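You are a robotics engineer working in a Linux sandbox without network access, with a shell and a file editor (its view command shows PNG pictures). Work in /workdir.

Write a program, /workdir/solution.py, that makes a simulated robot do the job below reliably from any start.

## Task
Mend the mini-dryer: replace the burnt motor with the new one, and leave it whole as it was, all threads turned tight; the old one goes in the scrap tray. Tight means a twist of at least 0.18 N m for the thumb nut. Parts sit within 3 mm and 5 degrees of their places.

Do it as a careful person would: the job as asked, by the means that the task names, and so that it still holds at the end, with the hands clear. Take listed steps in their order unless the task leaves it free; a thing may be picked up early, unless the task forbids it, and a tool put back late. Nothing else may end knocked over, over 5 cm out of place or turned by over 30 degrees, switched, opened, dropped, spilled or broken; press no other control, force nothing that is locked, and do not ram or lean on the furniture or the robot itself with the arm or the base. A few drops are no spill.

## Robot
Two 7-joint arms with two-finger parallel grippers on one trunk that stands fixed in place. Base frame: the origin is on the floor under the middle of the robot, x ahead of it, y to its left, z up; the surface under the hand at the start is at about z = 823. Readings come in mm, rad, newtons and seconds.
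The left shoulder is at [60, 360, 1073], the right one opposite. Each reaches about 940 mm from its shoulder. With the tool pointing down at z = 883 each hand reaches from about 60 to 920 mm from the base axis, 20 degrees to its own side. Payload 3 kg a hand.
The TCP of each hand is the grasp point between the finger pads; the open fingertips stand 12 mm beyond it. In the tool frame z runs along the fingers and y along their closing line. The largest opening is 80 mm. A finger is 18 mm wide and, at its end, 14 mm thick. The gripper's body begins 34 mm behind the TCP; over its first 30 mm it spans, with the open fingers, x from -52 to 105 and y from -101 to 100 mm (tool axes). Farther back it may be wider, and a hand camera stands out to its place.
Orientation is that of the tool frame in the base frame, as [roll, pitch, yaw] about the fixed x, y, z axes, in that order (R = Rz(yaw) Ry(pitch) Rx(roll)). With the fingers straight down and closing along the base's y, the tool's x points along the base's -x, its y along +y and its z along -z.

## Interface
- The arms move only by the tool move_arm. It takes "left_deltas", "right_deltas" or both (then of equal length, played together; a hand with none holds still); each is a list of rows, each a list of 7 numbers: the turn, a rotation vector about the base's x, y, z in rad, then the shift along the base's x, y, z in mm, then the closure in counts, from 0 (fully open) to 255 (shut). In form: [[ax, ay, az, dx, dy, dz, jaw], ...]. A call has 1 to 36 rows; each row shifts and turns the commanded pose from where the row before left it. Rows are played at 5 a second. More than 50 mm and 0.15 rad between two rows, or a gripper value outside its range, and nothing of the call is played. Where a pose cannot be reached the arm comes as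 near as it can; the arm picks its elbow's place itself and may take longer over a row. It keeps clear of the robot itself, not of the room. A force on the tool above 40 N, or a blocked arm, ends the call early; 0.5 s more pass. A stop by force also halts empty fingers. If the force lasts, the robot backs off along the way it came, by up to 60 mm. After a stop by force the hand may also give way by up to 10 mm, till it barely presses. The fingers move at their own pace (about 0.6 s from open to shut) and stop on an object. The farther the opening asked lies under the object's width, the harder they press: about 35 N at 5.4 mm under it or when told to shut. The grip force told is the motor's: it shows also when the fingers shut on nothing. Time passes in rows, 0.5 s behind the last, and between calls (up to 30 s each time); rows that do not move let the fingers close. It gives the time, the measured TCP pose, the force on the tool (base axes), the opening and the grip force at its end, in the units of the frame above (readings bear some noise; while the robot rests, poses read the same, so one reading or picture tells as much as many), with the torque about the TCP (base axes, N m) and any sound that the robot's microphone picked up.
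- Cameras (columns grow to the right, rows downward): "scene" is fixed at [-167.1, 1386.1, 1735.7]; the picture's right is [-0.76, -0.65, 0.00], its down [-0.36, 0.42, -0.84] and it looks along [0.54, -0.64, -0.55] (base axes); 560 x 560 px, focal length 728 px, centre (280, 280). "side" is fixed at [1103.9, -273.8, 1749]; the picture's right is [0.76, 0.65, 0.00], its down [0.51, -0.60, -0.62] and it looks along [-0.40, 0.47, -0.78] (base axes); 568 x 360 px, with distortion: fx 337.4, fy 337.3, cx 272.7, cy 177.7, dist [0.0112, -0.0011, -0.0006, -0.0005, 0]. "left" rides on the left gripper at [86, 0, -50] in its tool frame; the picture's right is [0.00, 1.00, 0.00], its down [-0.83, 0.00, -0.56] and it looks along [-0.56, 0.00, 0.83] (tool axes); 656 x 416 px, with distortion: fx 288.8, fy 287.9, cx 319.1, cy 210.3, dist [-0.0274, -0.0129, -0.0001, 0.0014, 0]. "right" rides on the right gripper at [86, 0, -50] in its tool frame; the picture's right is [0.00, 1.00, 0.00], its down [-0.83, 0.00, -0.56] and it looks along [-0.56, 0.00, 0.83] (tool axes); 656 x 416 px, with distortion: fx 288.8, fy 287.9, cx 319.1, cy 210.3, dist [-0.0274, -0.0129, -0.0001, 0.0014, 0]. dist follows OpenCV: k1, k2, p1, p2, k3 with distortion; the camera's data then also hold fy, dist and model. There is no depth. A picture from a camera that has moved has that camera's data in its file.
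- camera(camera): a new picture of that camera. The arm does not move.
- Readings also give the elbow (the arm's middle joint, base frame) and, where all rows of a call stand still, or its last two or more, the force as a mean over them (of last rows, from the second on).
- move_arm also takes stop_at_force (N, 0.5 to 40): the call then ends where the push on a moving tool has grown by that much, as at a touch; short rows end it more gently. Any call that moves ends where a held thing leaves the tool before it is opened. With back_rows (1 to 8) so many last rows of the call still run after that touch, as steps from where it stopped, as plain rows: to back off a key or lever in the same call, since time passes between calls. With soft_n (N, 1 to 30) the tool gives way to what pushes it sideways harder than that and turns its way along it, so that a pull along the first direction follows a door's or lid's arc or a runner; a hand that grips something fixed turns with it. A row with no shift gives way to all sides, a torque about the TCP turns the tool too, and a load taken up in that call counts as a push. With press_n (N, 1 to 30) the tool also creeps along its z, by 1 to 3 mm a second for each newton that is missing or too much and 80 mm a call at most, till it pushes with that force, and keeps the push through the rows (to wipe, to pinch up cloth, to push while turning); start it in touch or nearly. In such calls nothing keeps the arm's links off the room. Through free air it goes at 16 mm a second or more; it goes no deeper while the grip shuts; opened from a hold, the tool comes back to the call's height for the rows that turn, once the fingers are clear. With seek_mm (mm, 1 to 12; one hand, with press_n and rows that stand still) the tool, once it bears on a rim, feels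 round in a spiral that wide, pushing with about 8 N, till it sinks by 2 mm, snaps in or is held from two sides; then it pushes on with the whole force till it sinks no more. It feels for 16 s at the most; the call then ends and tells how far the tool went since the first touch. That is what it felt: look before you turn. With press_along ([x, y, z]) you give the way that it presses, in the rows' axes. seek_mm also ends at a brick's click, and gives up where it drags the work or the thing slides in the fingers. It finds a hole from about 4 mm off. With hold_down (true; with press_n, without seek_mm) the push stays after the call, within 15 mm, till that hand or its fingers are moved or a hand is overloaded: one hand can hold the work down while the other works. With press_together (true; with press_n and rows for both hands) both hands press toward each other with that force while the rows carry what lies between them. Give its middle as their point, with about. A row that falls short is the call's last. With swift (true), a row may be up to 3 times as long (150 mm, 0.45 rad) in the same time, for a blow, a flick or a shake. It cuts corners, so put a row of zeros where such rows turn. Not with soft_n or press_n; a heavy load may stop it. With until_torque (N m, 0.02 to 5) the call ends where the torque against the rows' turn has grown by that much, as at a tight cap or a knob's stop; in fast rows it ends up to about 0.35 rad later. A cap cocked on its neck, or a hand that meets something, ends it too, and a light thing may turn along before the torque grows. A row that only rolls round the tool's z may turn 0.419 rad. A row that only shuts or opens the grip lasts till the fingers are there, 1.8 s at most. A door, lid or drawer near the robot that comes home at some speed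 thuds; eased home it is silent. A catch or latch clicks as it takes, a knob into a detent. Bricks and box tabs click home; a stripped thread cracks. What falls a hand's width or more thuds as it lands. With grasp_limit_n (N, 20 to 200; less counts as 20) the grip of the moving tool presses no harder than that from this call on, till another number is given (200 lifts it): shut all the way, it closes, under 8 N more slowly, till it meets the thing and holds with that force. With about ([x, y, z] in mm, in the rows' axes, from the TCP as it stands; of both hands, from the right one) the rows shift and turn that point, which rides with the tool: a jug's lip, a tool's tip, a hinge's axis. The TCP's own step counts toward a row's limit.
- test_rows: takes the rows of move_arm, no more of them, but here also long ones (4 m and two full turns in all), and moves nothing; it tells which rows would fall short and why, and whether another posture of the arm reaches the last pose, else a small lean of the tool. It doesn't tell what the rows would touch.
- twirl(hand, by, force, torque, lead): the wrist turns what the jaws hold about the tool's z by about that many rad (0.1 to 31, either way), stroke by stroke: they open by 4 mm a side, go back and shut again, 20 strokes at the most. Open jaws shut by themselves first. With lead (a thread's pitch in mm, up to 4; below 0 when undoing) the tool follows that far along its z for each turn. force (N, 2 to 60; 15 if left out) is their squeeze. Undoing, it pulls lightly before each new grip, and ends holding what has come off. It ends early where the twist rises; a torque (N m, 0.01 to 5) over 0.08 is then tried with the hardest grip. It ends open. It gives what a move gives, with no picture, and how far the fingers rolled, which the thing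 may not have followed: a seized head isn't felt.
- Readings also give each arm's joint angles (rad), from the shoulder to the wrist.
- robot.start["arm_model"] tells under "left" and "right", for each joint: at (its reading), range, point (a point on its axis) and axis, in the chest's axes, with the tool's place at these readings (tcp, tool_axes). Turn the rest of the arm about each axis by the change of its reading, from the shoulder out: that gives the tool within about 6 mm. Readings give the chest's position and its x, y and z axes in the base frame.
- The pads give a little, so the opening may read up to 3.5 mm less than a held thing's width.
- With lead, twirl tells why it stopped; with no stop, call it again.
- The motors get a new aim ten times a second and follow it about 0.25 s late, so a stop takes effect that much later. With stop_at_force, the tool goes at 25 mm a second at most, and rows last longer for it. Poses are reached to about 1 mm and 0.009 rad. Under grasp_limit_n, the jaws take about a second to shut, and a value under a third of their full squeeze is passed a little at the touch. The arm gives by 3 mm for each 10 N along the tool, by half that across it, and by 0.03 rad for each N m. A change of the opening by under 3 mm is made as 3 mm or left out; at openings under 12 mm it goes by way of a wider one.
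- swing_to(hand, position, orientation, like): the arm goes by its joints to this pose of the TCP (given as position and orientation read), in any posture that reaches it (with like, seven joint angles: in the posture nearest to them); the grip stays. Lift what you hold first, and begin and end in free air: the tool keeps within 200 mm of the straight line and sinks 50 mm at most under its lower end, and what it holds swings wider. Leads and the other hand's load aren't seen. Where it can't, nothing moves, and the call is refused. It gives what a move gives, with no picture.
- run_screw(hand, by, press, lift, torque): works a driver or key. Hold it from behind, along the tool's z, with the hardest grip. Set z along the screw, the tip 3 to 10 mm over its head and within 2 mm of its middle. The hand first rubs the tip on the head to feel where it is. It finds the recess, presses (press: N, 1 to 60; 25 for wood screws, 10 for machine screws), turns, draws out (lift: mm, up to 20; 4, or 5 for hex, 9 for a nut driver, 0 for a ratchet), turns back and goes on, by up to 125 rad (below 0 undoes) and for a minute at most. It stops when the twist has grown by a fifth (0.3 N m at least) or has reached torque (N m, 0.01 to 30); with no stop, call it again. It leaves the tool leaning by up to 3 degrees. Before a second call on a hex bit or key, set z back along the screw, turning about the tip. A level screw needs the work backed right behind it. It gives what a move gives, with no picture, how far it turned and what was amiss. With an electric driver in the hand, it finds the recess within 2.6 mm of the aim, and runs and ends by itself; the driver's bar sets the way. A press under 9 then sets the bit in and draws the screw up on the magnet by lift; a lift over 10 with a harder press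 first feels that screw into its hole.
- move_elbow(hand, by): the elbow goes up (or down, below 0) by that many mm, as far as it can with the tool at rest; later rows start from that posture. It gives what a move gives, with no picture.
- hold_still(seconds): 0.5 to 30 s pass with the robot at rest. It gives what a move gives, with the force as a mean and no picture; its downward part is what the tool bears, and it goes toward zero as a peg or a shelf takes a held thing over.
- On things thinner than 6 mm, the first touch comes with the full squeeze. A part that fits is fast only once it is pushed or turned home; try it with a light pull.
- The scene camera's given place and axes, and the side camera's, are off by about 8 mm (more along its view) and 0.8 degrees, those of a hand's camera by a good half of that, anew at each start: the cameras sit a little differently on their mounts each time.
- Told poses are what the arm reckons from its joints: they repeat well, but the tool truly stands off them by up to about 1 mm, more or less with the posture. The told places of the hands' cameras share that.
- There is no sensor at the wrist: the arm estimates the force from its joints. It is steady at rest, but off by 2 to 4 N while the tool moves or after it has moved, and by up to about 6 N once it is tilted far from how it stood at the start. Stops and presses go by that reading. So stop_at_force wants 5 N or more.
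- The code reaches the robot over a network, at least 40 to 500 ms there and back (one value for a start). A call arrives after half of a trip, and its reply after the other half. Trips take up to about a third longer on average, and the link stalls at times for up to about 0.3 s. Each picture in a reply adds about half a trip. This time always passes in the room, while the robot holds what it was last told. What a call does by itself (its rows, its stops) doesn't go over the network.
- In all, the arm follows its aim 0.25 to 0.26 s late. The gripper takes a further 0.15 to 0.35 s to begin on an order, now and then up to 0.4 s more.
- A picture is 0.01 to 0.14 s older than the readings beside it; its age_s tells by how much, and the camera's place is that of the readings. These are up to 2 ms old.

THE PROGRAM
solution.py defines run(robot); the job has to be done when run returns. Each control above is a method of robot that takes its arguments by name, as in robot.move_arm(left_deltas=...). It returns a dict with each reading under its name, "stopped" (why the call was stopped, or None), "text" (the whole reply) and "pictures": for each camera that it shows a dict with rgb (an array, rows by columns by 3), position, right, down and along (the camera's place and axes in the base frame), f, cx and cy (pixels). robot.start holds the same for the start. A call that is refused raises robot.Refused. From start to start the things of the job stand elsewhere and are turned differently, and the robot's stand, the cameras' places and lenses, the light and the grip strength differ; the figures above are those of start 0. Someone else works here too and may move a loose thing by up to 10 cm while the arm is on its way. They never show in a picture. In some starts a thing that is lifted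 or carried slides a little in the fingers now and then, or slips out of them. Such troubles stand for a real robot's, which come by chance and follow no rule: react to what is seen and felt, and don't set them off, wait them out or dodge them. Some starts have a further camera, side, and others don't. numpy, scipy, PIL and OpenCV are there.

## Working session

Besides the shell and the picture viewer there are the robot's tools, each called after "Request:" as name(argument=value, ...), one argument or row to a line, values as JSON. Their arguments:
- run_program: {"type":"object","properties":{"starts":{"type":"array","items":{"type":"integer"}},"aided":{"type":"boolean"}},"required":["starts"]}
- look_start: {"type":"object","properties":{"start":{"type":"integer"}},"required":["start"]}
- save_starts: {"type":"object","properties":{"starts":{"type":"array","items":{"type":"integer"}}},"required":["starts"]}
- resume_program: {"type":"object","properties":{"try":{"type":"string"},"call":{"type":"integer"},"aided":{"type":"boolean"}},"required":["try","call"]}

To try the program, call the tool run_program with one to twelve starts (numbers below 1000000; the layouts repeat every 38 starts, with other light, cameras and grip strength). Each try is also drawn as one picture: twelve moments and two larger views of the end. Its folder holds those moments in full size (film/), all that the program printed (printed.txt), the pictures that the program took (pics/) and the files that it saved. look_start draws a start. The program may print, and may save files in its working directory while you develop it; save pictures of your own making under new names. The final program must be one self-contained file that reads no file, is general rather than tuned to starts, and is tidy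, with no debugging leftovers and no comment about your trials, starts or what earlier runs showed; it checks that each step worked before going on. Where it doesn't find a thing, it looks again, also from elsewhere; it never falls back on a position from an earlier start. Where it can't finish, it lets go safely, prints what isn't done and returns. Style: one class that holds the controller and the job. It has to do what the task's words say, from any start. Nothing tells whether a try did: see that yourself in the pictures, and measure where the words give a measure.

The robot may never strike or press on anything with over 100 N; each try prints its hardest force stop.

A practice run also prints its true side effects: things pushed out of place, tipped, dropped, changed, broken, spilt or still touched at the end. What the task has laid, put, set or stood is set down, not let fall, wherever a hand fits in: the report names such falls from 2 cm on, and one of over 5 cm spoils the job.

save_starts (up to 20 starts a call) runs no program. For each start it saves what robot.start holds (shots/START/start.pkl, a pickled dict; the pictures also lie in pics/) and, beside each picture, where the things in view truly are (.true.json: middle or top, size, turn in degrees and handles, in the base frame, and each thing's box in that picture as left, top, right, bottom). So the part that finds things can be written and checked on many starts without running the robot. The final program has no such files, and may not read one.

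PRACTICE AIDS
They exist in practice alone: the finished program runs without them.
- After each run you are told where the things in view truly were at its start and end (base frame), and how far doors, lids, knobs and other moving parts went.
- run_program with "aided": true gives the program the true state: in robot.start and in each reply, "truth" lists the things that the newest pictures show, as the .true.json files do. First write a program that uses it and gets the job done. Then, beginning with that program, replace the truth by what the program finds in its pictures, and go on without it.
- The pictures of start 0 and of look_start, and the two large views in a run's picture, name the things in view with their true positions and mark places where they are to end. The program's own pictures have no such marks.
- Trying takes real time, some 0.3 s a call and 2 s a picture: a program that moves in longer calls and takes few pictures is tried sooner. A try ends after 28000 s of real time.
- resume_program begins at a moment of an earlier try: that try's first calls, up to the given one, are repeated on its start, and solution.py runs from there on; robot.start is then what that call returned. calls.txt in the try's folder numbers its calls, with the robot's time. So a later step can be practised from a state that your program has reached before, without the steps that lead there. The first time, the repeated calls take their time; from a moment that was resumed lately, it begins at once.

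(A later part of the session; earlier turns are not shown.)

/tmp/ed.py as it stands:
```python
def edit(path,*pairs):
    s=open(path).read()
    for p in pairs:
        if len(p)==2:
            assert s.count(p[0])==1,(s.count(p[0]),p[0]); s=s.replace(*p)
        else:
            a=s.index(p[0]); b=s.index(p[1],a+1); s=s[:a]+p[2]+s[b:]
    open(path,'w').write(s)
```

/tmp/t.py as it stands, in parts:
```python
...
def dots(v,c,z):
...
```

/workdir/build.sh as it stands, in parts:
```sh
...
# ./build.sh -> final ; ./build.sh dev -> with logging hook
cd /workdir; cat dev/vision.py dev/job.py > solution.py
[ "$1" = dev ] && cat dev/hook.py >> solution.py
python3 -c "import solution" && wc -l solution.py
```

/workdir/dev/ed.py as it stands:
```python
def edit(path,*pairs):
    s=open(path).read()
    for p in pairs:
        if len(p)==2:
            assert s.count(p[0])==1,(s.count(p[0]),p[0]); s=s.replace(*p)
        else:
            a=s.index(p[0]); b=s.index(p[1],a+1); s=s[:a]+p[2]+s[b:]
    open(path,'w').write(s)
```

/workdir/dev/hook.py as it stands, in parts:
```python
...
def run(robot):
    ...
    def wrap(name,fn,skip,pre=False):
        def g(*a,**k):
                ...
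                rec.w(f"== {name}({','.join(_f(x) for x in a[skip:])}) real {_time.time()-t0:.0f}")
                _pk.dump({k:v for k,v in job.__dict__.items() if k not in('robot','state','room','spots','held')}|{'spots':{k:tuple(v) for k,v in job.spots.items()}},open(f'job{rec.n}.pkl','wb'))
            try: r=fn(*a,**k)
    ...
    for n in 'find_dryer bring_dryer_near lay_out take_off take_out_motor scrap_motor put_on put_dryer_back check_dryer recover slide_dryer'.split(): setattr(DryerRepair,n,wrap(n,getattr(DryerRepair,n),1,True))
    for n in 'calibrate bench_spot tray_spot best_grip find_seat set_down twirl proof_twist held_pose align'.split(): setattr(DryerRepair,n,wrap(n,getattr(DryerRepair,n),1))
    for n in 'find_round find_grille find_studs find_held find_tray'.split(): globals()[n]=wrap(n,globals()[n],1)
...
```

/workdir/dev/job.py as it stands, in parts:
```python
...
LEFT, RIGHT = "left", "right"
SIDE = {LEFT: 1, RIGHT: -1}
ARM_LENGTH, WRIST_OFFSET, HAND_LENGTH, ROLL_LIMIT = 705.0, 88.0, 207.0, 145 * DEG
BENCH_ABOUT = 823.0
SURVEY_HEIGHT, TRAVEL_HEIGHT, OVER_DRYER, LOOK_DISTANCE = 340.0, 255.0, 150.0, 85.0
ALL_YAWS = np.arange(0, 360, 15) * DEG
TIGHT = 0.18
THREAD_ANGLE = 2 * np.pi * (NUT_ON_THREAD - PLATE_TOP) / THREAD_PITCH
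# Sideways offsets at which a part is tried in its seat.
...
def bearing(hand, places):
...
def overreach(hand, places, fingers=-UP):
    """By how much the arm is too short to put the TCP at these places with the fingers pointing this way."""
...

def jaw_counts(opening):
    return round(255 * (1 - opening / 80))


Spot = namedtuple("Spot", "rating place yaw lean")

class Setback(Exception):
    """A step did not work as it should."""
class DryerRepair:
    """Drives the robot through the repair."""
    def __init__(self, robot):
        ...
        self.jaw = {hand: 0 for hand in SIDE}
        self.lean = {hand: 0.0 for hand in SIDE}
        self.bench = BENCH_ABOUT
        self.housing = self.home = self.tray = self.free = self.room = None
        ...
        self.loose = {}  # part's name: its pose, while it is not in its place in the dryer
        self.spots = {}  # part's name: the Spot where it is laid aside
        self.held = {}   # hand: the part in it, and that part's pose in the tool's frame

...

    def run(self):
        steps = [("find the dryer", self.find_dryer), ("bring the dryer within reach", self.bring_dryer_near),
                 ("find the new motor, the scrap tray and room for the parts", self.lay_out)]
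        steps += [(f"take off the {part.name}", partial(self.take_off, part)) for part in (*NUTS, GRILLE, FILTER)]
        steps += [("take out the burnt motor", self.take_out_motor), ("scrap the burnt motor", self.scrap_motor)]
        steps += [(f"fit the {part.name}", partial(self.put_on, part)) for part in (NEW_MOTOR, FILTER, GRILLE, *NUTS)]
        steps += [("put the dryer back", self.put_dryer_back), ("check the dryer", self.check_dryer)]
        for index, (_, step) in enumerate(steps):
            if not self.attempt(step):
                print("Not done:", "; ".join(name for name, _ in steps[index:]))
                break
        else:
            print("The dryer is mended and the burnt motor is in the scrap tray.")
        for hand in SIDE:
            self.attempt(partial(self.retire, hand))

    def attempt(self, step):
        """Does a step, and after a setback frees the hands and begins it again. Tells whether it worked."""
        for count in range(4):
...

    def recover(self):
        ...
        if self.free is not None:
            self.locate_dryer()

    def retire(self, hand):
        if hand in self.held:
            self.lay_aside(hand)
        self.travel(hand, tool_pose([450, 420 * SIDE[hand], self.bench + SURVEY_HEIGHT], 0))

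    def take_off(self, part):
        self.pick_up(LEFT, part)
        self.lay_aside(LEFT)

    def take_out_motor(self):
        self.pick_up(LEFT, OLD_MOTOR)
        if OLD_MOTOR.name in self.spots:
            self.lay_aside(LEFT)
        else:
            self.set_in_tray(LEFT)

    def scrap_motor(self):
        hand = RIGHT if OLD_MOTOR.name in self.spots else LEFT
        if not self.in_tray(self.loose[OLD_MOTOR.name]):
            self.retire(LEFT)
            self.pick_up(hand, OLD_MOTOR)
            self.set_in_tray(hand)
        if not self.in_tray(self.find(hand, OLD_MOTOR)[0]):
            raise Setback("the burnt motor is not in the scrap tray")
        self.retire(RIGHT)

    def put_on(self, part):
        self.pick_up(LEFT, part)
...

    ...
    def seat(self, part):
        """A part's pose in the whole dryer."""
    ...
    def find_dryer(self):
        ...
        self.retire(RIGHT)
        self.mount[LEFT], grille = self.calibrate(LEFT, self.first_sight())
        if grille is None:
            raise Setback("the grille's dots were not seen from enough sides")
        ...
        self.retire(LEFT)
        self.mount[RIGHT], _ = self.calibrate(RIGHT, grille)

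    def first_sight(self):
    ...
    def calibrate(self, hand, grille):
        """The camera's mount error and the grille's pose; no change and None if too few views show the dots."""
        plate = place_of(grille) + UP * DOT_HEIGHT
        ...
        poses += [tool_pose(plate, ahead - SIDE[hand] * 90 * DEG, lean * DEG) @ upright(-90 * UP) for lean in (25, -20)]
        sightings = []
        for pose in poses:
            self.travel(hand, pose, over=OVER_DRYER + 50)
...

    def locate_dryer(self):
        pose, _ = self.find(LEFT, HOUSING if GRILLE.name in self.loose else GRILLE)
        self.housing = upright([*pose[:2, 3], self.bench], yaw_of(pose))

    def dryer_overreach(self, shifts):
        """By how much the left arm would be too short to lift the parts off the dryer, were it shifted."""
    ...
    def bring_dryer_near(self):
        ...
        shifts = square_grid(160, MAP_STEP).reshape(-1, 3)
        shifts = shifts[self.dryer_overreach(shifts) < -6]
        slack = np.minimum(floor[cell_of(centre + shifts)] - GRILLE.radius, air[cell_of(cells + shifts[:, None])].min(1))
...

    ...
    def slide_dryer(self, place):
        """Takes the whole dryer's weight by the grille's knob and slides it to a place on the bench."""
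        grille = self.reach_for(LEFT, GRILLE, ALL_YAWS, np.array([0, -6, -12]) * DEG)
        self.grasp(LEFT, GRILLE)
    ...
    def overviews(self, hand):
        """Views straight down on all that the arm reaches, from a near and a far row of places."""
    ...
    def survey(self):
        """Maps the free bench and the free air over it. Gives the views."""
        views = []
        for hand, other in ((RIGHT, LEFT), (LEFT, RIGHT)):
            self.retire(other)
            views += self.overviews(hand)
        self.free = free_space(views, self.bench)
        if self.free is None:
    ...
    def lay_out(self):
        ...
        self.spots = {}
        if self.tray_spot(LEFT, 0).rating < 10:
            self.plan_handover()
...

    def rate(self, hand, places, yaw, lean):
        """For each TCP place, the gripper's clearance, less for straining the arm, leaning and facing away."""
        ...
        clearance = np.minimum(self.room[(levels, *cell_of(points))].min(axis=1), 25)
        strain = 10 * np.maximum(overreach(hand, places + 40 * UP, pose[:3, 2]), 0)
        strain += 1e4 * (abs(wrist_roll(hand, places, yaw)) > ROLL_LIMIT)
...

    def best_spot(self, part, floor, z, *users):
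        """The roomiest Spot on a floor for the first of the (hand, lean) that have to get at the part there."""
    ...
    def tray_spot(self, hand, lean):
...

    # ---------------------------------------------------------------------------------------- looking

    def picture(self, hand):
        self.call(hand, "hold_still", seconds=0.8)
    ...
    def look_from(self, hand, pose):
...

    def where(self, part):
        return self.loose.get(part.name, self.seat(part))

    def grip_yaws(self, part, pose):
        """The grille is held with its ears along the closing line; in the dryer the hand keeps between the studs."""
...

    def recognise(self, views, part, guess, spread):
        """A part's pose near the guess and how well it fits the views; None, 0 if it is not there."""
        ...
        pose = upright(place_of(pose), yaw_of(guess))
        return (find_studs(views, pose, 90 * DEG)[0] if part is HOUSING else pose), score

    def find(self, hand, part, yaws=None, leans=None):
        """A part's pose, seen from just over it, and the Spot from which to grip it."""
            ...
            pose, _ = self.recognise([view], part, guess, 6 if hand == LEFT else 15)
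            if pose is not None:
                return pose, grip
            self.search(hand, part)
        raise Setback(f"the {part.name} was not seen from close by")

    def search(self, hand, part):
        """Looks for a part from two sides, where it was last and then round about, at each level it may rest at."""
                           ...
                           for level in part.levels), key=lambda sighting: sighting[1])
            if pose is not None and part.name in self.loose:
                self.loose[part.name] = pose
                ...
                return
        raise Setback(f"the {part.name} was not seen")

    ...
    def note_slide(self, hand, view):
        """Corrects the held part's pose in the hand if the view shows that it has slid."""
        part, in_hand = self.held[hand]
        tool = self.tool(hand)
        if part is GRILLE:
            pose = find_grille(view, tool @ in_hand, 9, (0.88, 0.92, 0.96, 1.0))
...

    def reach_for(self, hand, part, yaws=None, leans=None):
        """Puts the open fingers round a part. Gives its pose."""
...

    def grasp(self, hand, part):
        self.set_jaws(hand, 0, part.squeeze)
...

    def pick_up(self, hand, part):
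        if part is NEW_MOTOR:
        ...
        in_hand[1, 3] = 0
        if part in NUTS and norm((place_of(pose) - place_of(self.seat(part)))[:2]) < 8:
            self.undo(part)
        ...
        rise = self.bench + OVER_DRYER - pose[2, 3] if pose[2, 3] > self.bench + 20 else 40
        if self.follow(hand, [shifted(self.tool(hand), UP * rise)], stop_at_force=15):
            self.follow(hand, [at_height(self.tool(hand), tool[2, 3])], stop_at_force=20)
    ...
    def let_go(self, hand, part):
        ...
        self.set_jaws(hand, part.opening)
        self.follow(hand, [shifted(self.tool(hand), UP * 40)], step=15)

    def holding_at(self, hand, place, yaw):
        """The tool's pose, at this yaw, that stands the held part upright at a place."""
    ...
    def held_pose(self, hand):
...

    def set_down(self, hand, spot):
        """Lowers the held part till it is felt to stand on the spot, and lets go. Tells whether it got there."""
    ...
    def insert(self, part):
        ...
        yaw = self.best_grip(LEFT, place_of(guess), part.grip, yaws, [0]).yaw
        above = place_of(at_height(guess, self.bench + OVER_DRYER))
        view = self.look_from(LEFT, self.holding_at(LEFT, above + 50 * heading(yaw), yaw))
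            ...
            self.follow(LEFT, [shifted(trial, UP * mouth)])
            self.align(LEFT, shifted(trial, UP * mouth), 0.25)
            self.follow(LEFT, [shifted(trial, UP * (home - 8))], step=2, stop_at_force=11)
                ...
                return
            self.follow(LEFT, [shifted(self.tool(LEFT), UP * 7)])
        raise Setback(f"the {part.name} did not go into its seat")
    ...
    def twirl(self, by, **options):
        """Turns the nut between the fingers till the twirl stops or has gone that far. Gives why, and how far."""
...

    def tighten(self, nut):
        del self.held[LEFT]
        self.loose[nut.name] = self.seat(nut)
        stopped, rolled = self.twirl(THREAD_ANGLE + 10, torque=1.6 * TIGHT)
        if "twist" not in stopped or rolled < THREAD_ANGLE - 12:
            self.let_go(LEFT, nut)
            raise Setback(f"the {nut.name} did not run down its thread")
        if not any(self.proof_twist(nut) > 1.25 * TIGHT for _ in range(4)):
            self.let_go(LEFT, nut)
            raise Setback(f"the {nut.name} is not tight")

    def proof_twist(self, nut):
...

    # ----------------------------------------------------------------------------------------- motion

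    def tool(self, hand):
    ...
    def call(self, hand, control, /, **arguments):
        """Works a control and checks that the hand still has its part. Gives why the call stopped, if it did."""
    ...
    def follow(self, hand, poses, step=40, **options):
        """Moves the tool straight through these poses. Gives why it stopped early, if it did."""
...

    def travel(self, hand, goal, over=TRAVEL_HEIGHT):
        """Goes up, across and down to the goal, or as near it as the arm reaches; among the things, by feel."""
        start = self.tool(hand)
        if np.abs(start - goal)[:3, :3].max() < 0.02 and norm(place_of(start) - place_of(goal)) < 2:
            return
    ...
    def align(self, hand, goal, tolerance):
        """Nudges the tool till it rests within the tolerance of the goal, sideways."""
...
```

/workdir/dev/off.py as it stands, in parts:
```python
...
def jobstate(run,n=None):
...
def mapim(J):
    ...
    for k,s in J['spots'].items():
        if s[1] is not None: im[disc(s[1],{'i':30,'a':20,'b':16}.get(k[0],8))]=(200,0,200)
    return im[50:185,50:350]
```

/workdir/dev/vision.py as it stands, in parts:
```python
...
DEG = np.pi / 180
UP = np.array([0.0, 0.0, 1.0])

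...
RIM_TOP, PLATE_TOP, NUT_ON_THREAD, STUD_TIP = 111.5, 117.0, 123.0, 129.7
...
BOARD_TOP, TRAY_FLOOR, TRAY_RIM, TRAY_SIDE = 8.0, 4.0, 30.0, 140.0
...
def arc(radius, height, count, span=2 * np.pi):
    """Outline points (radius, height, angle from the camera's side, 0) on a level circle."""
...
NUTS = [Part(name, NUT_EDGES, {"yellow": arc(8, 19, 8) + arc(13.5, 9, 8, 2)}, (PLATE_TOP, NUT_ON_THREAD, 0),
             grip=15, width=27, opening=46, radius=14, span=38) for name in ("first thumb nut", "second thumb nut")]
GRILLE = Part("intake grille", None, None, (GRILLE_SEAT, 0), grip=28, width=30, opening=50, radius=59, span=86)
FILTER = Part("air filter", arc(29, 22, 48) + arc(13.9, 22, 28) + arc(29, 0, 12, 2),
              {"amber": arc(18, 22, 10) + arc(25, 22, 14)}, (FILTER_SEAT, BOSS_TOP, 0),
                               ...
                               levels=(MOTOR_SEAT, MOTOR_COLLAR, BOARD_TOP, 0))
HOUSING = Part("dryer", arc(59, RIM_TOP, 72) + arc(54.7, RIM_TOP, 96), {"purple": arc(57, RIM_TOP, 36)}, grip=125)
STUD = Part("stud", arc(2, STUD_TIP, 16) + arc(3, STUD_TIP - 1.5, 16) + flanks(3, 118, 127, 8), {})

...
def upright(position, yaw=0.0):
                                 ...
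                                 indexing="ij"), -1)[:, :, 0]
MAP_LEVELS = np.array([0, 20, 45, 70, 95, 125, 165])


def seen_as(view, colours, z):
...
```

```bash
cd /workdir && python3 - <<'E'
exec(open('/workdir/dev/ed.py').read())
edit('dev/job.py',
('SIDE = {LEFT: 1, RIGHT: -1}\n','SIDE, OTHER = {LEFT: 1, RIGHT: -1}, {LEFT: RIGHT, RIGHT: LEFT}\n'),
('ALL_YAWS = np.arange(0, 360, 15) * DEG\n','ALL_YAWS = np.arange(0, 360, 15) * DEG\nALL_LEANS = np.array([0, -8, 8, -16, 16, -24, -32]) * DEG\n'),
('Spot = namedtuple("Spot", "rating place yaw lean")','# How a hand gets at a part whose foot is at place. The rating is about the clearance that it leaves.\nGrip = namedtuple("Grip", "rating place yaw lean")'),
('        self.lean = {hand: 0.0 for hand in SIDE}\n',''),
("the Spot where it is laid aside","the pose in which it is laid aside"),
('    def run(self):','    def attempt(','''    def run(self):
        steps = [("find the dryer", self.find_dryer), ("bring the dryer within reach", self.bring_dryer_near),
                 ("find the new motor, the scrap tray and room for the parts", self.lay_out)]
        steps += [(f"take off the {part.name}", partial(self.take_off, part))
                  for part in (*NUTS, GRILLE, FILTER, OLD_MOTOR)]
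        steps += [("put the burnt motor in the scrap tray", self.scrap_motor)]
        steps += [(f"fit the {part.name}", partial(self.put_on, part)) for part in (NEW_MOTOR, FILTER, GRILLE, *NUTS)]
        steps += [("check the dryer", self.check_dryer), ("put the dryer back", self.put_dryer_back)]
        for index, (_, step) in enumerate(steps):
            if not self.attempt(step):
                print("Not done:", "; ".join(name for name, _ in steps[index:]))
                break
        else:
            print("The dryer is mended and the burnt motor is in the scrap tray.")
        for hand in SIDE:
            self.attempt(partial(self.retire, hand))

'''),
('    def retire(','    def put_on(','''    def retire(self, hand):
        if hand in self.held:
            self.lay_aside(hand)
        self.travel(hand, tool_pose([450, 420 * SIDE[hand], BENCH_ABOUT + SURVEY_HEIGHT], 0))

    def take_off(self, part):
        self.pick_up(LEFT, part)
        self.lay_aside(LEFT)

    def scrap_motor(self):
        hand = self.scrapping_hand()
        if not self.in_tray(self.where(OLD_MOTOR)):
            ratings = np.array([self.tray_grip(hand, lean).rating for lean in ALL_LEANS])
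            self.pick_up(hand, OLD_MOTOR, ALL_LEANS[ratings >= min(ratings.max(), 12)])
            self.locate_tray(hand)
            if not self.set_down(hand, self.tray_grip(hand, lean_of(inv(self.held[hand][1])))):
                raise Setback("the burnt motor could not be set down in the scrap tray")
        self.locate_tray(hand)
        if not self.in_tray(self.find(hand, OLD_MOTOR, ALL_LEANS)[0]):
            raise Setback("the burnt motor is not in the scrap tray")

'''),
('''        self.retire(RIGHT)
        self.mount[LEFT], grille = self.calibrate(LEFT, self.first_sight())
''','''        grille = self.calibrate(LEFT, self.first_sight())
'''),
('''        self.retire(LEFT)
        self.mount[RIGHT], _ = self.calibrate(RIGHT, grille)
''','''        self.calibrate(RIGHT, grille)
'''),
("""The camera's mount error and the grille's pose; no change and None if too few views show the dots.""",
 """Finds how a camera sits. Gives the grille's exact pose, or None if too few views show its dots."""),
('        sightings = []\n','    def locate_dryer(','''        self.mount[hand] = np.zeros(6)
        views = [self.look_from(hand, pose, over=OVER_DRYER + 50) for pose in poses]
        sightings = [(view, dots) for view in views if (dots := match_dots(view, grille, 21, np.arange(0.91, 1.1, 0.03)))]
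        if len(sightings) < 5:
            return None
        self.mount[hand], grille = fit_mount(sightings, grille)
        return grille

'''),
('''HOUSING if GRILLE.name in self.loose else GRILLE)''','''HOUSING if GRILLE.name in self.loose else GRILLE, ALL_LEANS, ALL_YAWS)'''),
('self.dryer_overreach(shifts) < -6]','self.dryer_overreach(shifts) < -12]'),
('''        grille = self.reach_for(LEFT, GRILLE, ALL''','''        self.locate_dryer()
        if norm''','''        grille, grip = self.find(LEFT, GRILLE, ALL_LEANS[ALL_LEANS <= 0], ALL_YAWS)
        self.reach_for(LEFT, GRILLE, grille, grip)
        self.grasp(LEFT, GRILLE)
        self.displaced = True
        start = place_of(self.tool(LEFT))
        self.nudge(LEFT, 6 * UP, step=2)
        self.nudge(LEFT, (place - place_of(grille)) * LEVEL, stop_at_force=30)
        self.nudge(LEFT, -6 * UP, step=2, stop_at_force=25)
        self.housing = shifted(self.housing, (place_of(self.tool(LEFT)) - start) * LEVEL)
        self.let_go(LEFT, GRILLE)
'''),
('''        views = []
        for hand, other in ((RIGHT, LEFT), (LEFT, RIGHT)):
            self.retire(other)
            views += self.overviews(hand)
''','''        views = [*self.overviews(RIGHT), *self.overviews(LEFT)]
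'''),
('''        if self.tray_spot(LEFT, 0).rating < 10:''','''    def rate(''','''        for part in (OLD_MOTOR, GRILLE, *NUTS, FILTER):
            self.spot_for(part)

    def locate_tray(self, hand):
        """Looks at the scrap tray from beside it, so that nothing in the hand hides it."""
        for turn, aside in ((0, 180), (170, -180), (60, 180), (0, -180)):
            yaw = bearing(hand, place_of(self.tray)) - SIDE[hand] * turn * DEG
            station = place_of(self.tray) + aside * heading(yaw + 90 * DEG) - 60 * heading(yaw) + UP * SURVEY_HEIGHT
            tray = find_tray(self.look_from(hand, tool_pose(station, yaw)), self.bench)
            if tray is not None:
                self.tray = tray
                return
        raise Setback("the scrap tray was not seen")

    def in_tray(self, pose):
        x, y, z = transformed(inv(self.tray), place_of(pose))
        return max(abs(x), abs(y)) < TRAY_SIDE / 2 - OLD_MOTOR.radius + 5 and abs(z) < 8

    # ------------------------------------------------------------------------------- places and grips

'''),
('    def best_spot(','    # ---------------------------------------------------------------------------------------- looking','''    def bare_bench(self, part):
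        """The margin map of the bench that no thing but this part lies on or is meant to."""
        floor = self.free[0].copy()
        for other in (*NUTS, GRILLE, FILTER, OLD_MOTOR, NEW_MOTOR):
            for pose in (self.spots.get(other.name), self.loose.get(other.name)):
                if other is not part and pose is not None:
                    floor &= ~disc(place_of(pose), other.radius)
                    for end in ends_of(other, place_of(pose), yaw_of(pose)):
                        floor &= ~disc(end, END_RADIUS)
        return margin_map(floor)

    def roomiest(self, part, floor, z, *users):
        """The Grip of the first (hand, lean) at the best place on a floor where all of them can get at the part."""
        hand, lean = users[0]
        places = MAP_CELLS[floor >= min(part.radius, floor.max())] + UP * z
        places = places[np.argsort(overreach(hand, places))[:9000]]
        tables = [np.array([self.rate(user, places + UP * part.grip, yaw, tip) for yaw in ALL_YAWS]) for user, tip in users]
        beside = np.array([floor[cell_of(ends_of(part, places, yaw + 90 * DEG))].min(axis=0) for yaw in ALL_YAWS])
        around = np.min([floor[cell_of(places)] - part.radius] + [table.max(axis=0) for table in tables], axis=0)
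        ratings = np.minimum(np.minimum(tables[0], beside - END_RADIUS), around)
        openness = 0 if part is GRILLE else np.minimum(self.room[TALL][cell_of(places)], 140)
        merit = ratings + 0.1 * openness - 0.01 * norm(places - place_of(self.housing), axis=1)
        turn, best = np.unravel_index(merit.argmax(), merit.shape)
        return Grip(ratings[turn, best], places[best], ALL_YAWS[turn], lean)

    def tray_grip(self, hand, lean):
        floor = TRAY_SIDE / 2 - 6 - np.abs(transformed(inv(self.tray), MAP_CELLS)[..., :2]).max(axis=-1)
        return self.roomiest(OLD_MOTOR, floor, self.tray[2, 3], (hand, lean))

    def scrapping_hand(self):
        return LEFT if self.tray_grip(LEFT, 0).rating > 12 else RIGHT

    def spot_for(self, part):
        """The pose in which a part is laid aside; for the burnt motor, where the hand that scraps it can take it."""
        if part.name not in self.spots:
            floor = self.bare_bench(part)
            if part is OLD_MOTOR and self.scrapping_hand() == RIGHT:
                grips = [self.roomiest(part, floor, self.bench, (LEFT, 0), (RIGHT, lean)) for lean in ALL_LEANS
                         if self.tray_grip(RIGHT, lean).rating > 0]
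            else:
                grips = [self.roomiest(part, floor, self.bench, (LEFT, 0))]
            grip = max(grips, key=lambda grip: grip.rating, default=None)
            if grip is None or grip.rating < 0:
                raise Setback(f"there is no place to put the {part.name}")
            self.spots[part.name] = upright(grip.place, grip.yaw + 90 * DEG)
        return self.spots[part.name]

    def grip_yaws(self, part, pose):
        """The grille is held with its ears along the closing line; in the dryer the hand keeps between the studs."""
        if part is GRILLE:
            return yaw_of(pose) + np.array([-105, -90, -75, 75, 90, 105]) * DEG
        if norm((place_of(pose) - place_of(self.housing)) * LEVEL) < 30:
            return yaw_of(self.housing) + np.array([45, 135, 225, 315]) * DEG
        return ALL_YAWS

    def best_grip(self, hand, part, place, leans, yaws):
        grips = [Grip(self.rate(hand, (place + UP * part.grip)[None], yaw, lean)[0], place, yaw, lean)
                 for yaw in yaws for lean in leans]
        if place[2] + part.grip > self.bench + 25:
            return max(grips, key=lambda grip: grip.rating)
        floor = self.bare_bench(part)
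        finger_room = {yaw: floor[cell_of(ends_of(part, place, yaw + 90 * DEG))].min() - END_RADIUS for yaw in yaws}
        return max(grips, key=lambda grip: grip.rating + np.clip(finger_room[grip.yaw], -12, 8))

    def setting_grip(self, hand, pose):
        """The Grip with which the held part is best brought to a pose."""
        part, in_hand = self.held[hand]
        yaws = yaw_of(pose) + yaw_of(inv(in_hand)) + np.array([0, np.pi]) if part is GRILLE else self.grip_yaws(part, pose)
        return self.best_grip(hand, part, place_of(pose), [lean_of(inv(in_hand))], yaws)

'''),
('''        strain = 10 *''','''        clearance = np.minimum(clearance, 2 * (points[..., 2].min(axis=1) - self.bench - 8))
        strain = 10 *'''),
('    def picture(','    def where(','''    def look_from(self, hand, pose, over=TRAVEL_HEIGHT):
        self.retire(OTHER[hand])
        self.travel(hand, pose, over)
        self.call(hand, "hold_still", seconds=0.8)
        return make_view(self.robot.camera(camera=hand)["pictures"][hand], self.mount[hand], self.wood[hand])

'''),
('''        return self.loose.get(part.name, self.seat(part))
''','    def recognise(','''        return self.loose.get(part.name, self.seat(part))

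'''),
("find_studs(views, pose, 90 * DEG)[0]","find_studs(views, pose, min(2 * spread, 90) * DEG)[0]"),
('    def find(self','    def search(','''    def note(self, part, pose):
        """Keeps where a part was seen; if it is in the dryer, where the dryer then stands."""
        if part.name in self.loose:
            self.loose[part.name] = pose
        else:
            shift = (place_of(pose) - place_of(self.seat(part))) * LEVEL
            self.housing = upright(place_of(self.housing) + shift, yaw_of(pose))

    def find(self, hand, part, leans=(0,), yaws=None):
        """A part's pose, seen from just over it, and the best Grip on it."""
        self.jaw[hand] = jaw_counts(part.opening)
        for _ in range(3):
            guess = self.where(part)
            grip = self.best_grip(hand, part, place_of(guess), leans, self.grip_yaws(part, guess) if yaws is None else yaws)
            height = part.grip + (LOOK_DISTANCE if grip.rating > 0 else OVER_DRYER)
            view = self.look_from(hand, tool_pose(grip.place + UP * height, grip.yaw, grip.lean))
            pose, _ = self.recognise([view], part, guess, 6 if hand == LEFT else 15)
            if pose is not None:
                self.note(part, pose)
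                return pose, grip
            self.search(hand, part)
        raise Setback(f"the {part.name} was not seen from close by")

'''),
('''            if pose is not None and part.name in self.loose:''','''        raise Setback(f"the {part.name} was not seen")''','''            if pose is not None:
                self.note(part, pose)
                return
'''),
('    def reach_for(','    def grasp(','''    def reach_for(self, hand, part, pose, grip):
        """Puts the open fingers round a part, from just over it."""
        goal = tool_pose(transformed(pose, UP * (part.grip + 5 * abs(grip.lean))), grip.yaw, grip.lean)
        if grip.rating < HOPELESS:
            raise Setback(f"the hand cannot get at the {part.name}")
        if self.follow(hand, [shifted(goal, UP * 40), goal], stop_at_force=9):
            raise Setback(f"the hand met something on its way to the {part.name}")
        self.align(hand, goal, 0.7)

'''),
('''    def pick_up(''','''        tool = self.tool(hand)
        in_hand = inv''','''    def pick_up(self, hand, part, leans=(0,)):
        if part is NEW_MOTOR:
            self.search(hand, part)
        pose, grip = self.find(hand, part, leans)
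        if grip.rating < 0 and pose[2, 3] < self.bench + 20 and self.fetch(part, grip.rating + 5):
            pose, grip = self.find(hand, part, leans)
        self.take(hand, part, pose, grip)

    def fetch(self, part, least):
        """Brings a part that lies awkwardly to its spot, if some hand at some lean rates at least so well for that."""
        places = [place_of(self.where(part)), place_of(self.spot_for(part))]
        rating, hand, lean = max((min(self.best_grip(hand, part, place, [lean], ALL_YAWS).rating for place in places),
                                  hand, lean) for hand in SIDE for lean in ALL_LEANS)
        if rating >= least:
            self.take(hand, part, *self.find(hand, part, [lean], ALL_YAWS))
            self.lay_aside(hand)
        return rating >= least

    def take(self, hand, part, pose, grip):
        """Grips a part, a nut on its stud after undoing it, and lifts it clear."""
        self.reach_for(hand, part, pose, grip)
'''),
("norm((place_of(pose) - place_of(self.seat(part)))[:2]) < 8","norm((place_of(pose) - place_of(self.seat(part))) * LEVEL) < 8"),
("self.follow(hand, [shifted(self.tool(hand), UP * rise)], stop_at_force=15)","self.nudge(hand, UP * rise, stop_at_force=15)"),
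("self.follow(hand, [shifted(self.tool(hand), UP * 40)], step=15)","self.nudge(hand, UP * 40, step=15)"),
('    def set_down(','        above = place_of(at_height','''    def set_down(self, hand, grip):
        """Lowers the held part till it is felt to stand at the Grip's place, and lets go. Tells whether it got there."""
        part = self.held[hand][0]
        if grip.rating < HOPELESS / 2:
            return False
        self.note_slide(hand, self.look_from(hand, shifted(self.holding_at(hand, grip.place, grip.yaw), UP * 90)))
        goal = self.holding_at(hand, grip.place, grip.yaw)
        touched = self.follow(hand, [shifted(goal, UP * 40), shifted(goal, -UP * 10)], stop_at_force=7)
        pose = self.held_pose(hand)
        if not touched or pose[2, 3] > grip.place[2] + 8:
            return False
        self.loose[part.name] = upright([*pose[:2, 3], grip.place[2]], yaw_of(pose))
        self.let_go(hand, part)
        return True

    def lay_aside(self, hand):
        part = self.held[hand][0]
        spot = self.spot_for(part)
        if not self.set_down(hand, self.setting_grip(hand, spot)):
            self.free[0] &= ~disc(place_of(spot), 30)
            del self.spots[part.name]
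            raise Setback(f"the place for the {part.name} is not free")

    def insert(self, part):
        """Lowers the held part into its seat; where it stays up on an edge, tries again a little to the side."""
        guess = self.seat(part)
        yaw = self.setting_grip(LEFT, guess).yaw
'''),
("shifted(trial, UP * mouth), 0.25)","shifted(trial, UP * mouth), 0.4)"),
("self.follow(LEFT, [shifted(self.tool(LEFT), UP * 7)])","self.nudge(LEFT, UP * 7)"),
('    def tighten(','    # ----------------------------------------------------------------------------------------- motion','''    def tighten(self, nut):
        """Runs a nut down its whole thread to twice the twist that is wanted, and tries that twist once more."""
        del self.held[LEFT]
        self.loose[nut.name] = self.seat(nut)
        for least, most in ((THREAD_ANGLE - 10, THREAD_ANGLE + 10), (0, 4)):
            stopped, rolled = self.twirl(most, torque=2 * TIGHT)
            if "rose to the torque" not in stopped or rolled < least:
                self.let_go(LEFT, nut)
                raise Setback(f"the {nut.name} did not come tight at the end of its thread")

'''),
('    def travel(','''    def nudge(self, hand, shift, **options):
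        return self.follow(hand, [shifted(self.tool(hand), shift)], **options)

    def travel('''),
("place_of(goal)) < 2:","place_of(goal)) < 3:"),
('def jaw_counts(','''def ends_of(part, places, yaw):
    """The middles of the two fingers, or of the grille's ears, that stand out from a part along this yaw."""
    return [places + side * (part.span - END_RADIUS) * heading(yaw) for side in (-1, 1)]


def jaw_counts('''),
('TIGHT = 0.18\n','END_RADIUS = 12.0\nHOPELESS = -20.0  # the rating under which a grip is not tried\nTIGHT = 0.18\n'),
)
edit('dev/vision.py',
("UP = np.array([0.0, 0.0, 1.0])","UP, LEVEL = np.array([0.0, 0.0, 1.0]), np.array([1.0, 1.0, 0.0])"),
("MAP_LEVELS = np.array([0, 20, 45, 70, 95, 125, 165])\n","MAP_LEVELS = np.array([0, 20, 45, 70, 95, 125, 165])\nTALL = 3  # the level of things that are in the way of a hand at the bench\n"),
("""{"purple": arc(57, RIM_TOP, 36)}, grip=125)""","""{"purple": arc(57, RIM_TOP, 36)},
               grip=125, opening=50)"""))
s=open('dev/hook.py').read().replace('Spot','Grip').replace(' take_out_motor',' fetch').replace("calibrate bench_spot tray_spot best_grip find_seat set_down twirl proof_twist held_pose align","calibrate roomiest find setting_grip find_seat set_down twirl held_pose align").replace("|{'spots':{k:tuple(v) for k,v in job.spots.items()}}","").replace("'spots','held'","'held'")
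open('dev/hook.py','w').write(s)
edit('dev/off.py',("        if s[1] is not None: im[disc(s[1],","        im[disc(place_of(s),"))
E
./build.sh dev; python3 -m pyflakes solution.py 2>/dev/null | head; grep -n "Spot\|tray_spot\|bench_spot\|self.lean\|self.picture" dev/job.py
cat > /tmp/t6.py <<'E'
import sys; exec(open('dev/off.py').read()); exec(open('dev/job.py').read())
def mk(run,n=None):
    J=jobstate(run,n); j=DryerRepair.__new__(DryerRepair); j.__dict__.update(J); j.held={}
    centre=place_of(j.housing); dryer = disc(centre, 65) | np.any([disc(place_of(j.seat(nut)), 18) for nut in NUTS], axis=0)
    j.room=np.array([margin_map(free & ~dryer if level < RIM_TOP else free | disc(centre, 130)) for level, free in zip(MAP_LEVELS, j.free)])
    return j
ims=[]
for run,n in (('runs/013_start4',100),('runs/013_start10',205),('runs/013_start15',100)):
    j=mk(run,n); j.spots={}; t=time.time()
    for p in (OLD_MOTOR, GRILLE, *NUTS, FILTER): s=j.spot_for(p); print(p.name,place_of(s),round(j.best_grip(LEFT,p,place_of(s),[0],j.grip_yaws(p,s)).rating),end='; ')
    print(time.time()-t); ims.append(mapim(j.__dict__))
print(j.best_grip(LEFT,GRILLE,np.array([800,36,814]),ALL_LEANS,ALL_YAWS), j.best_grip(LEFT,NUTS[0],np.array([850,0,814]),ALL_LEANS,ALL_YAWS))
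mont(ims,1,'/tmp/a.png',3)
E
python3 /tmp/t6.py
```

```text
1204 solution.py
burnt motor [736.   -16.   829.41] 26; intake grille [852.   376.   829.41] 17; first thumb nut [736.    56.   829.41] 25; second thumb nut [840.   500.   829.41] 19; air filter [688.   316.   829.41] 12; 5.239954710006714
burnt motor [ 664.   -148.    811.81] 26; intake grille [800.   196.   811.81] 26; first thumb nut [668.   260.   811.81] 26; second thumb nut [708.   -96.   811.81] 25; air filter [ 620.   -196.    811.81] 26; 5.879951477050781
burnt motor [652.    28.   814.42] 26; intake grille [760.     4.   814.42] 26; first thumb nut [660.   -60.   814.42] 26; second thumb nut [848.   440.   814.42] 25; air filter [656.   120.   814.42] 24; 5.1310694217681885
Grip(rating=np.float64(7.986554891828595), place=array([800,  36, 814]), yaw=np.float64(3.9269908169872414), lean=np.float64(-0.5585053606381855)) Grip(rating=np.float64(-13.048144950614736), place=array([850,   0, 814]), yaw=np.float64(2.8797932657906435), lean=np.float64(-0.5585053606381855))
```

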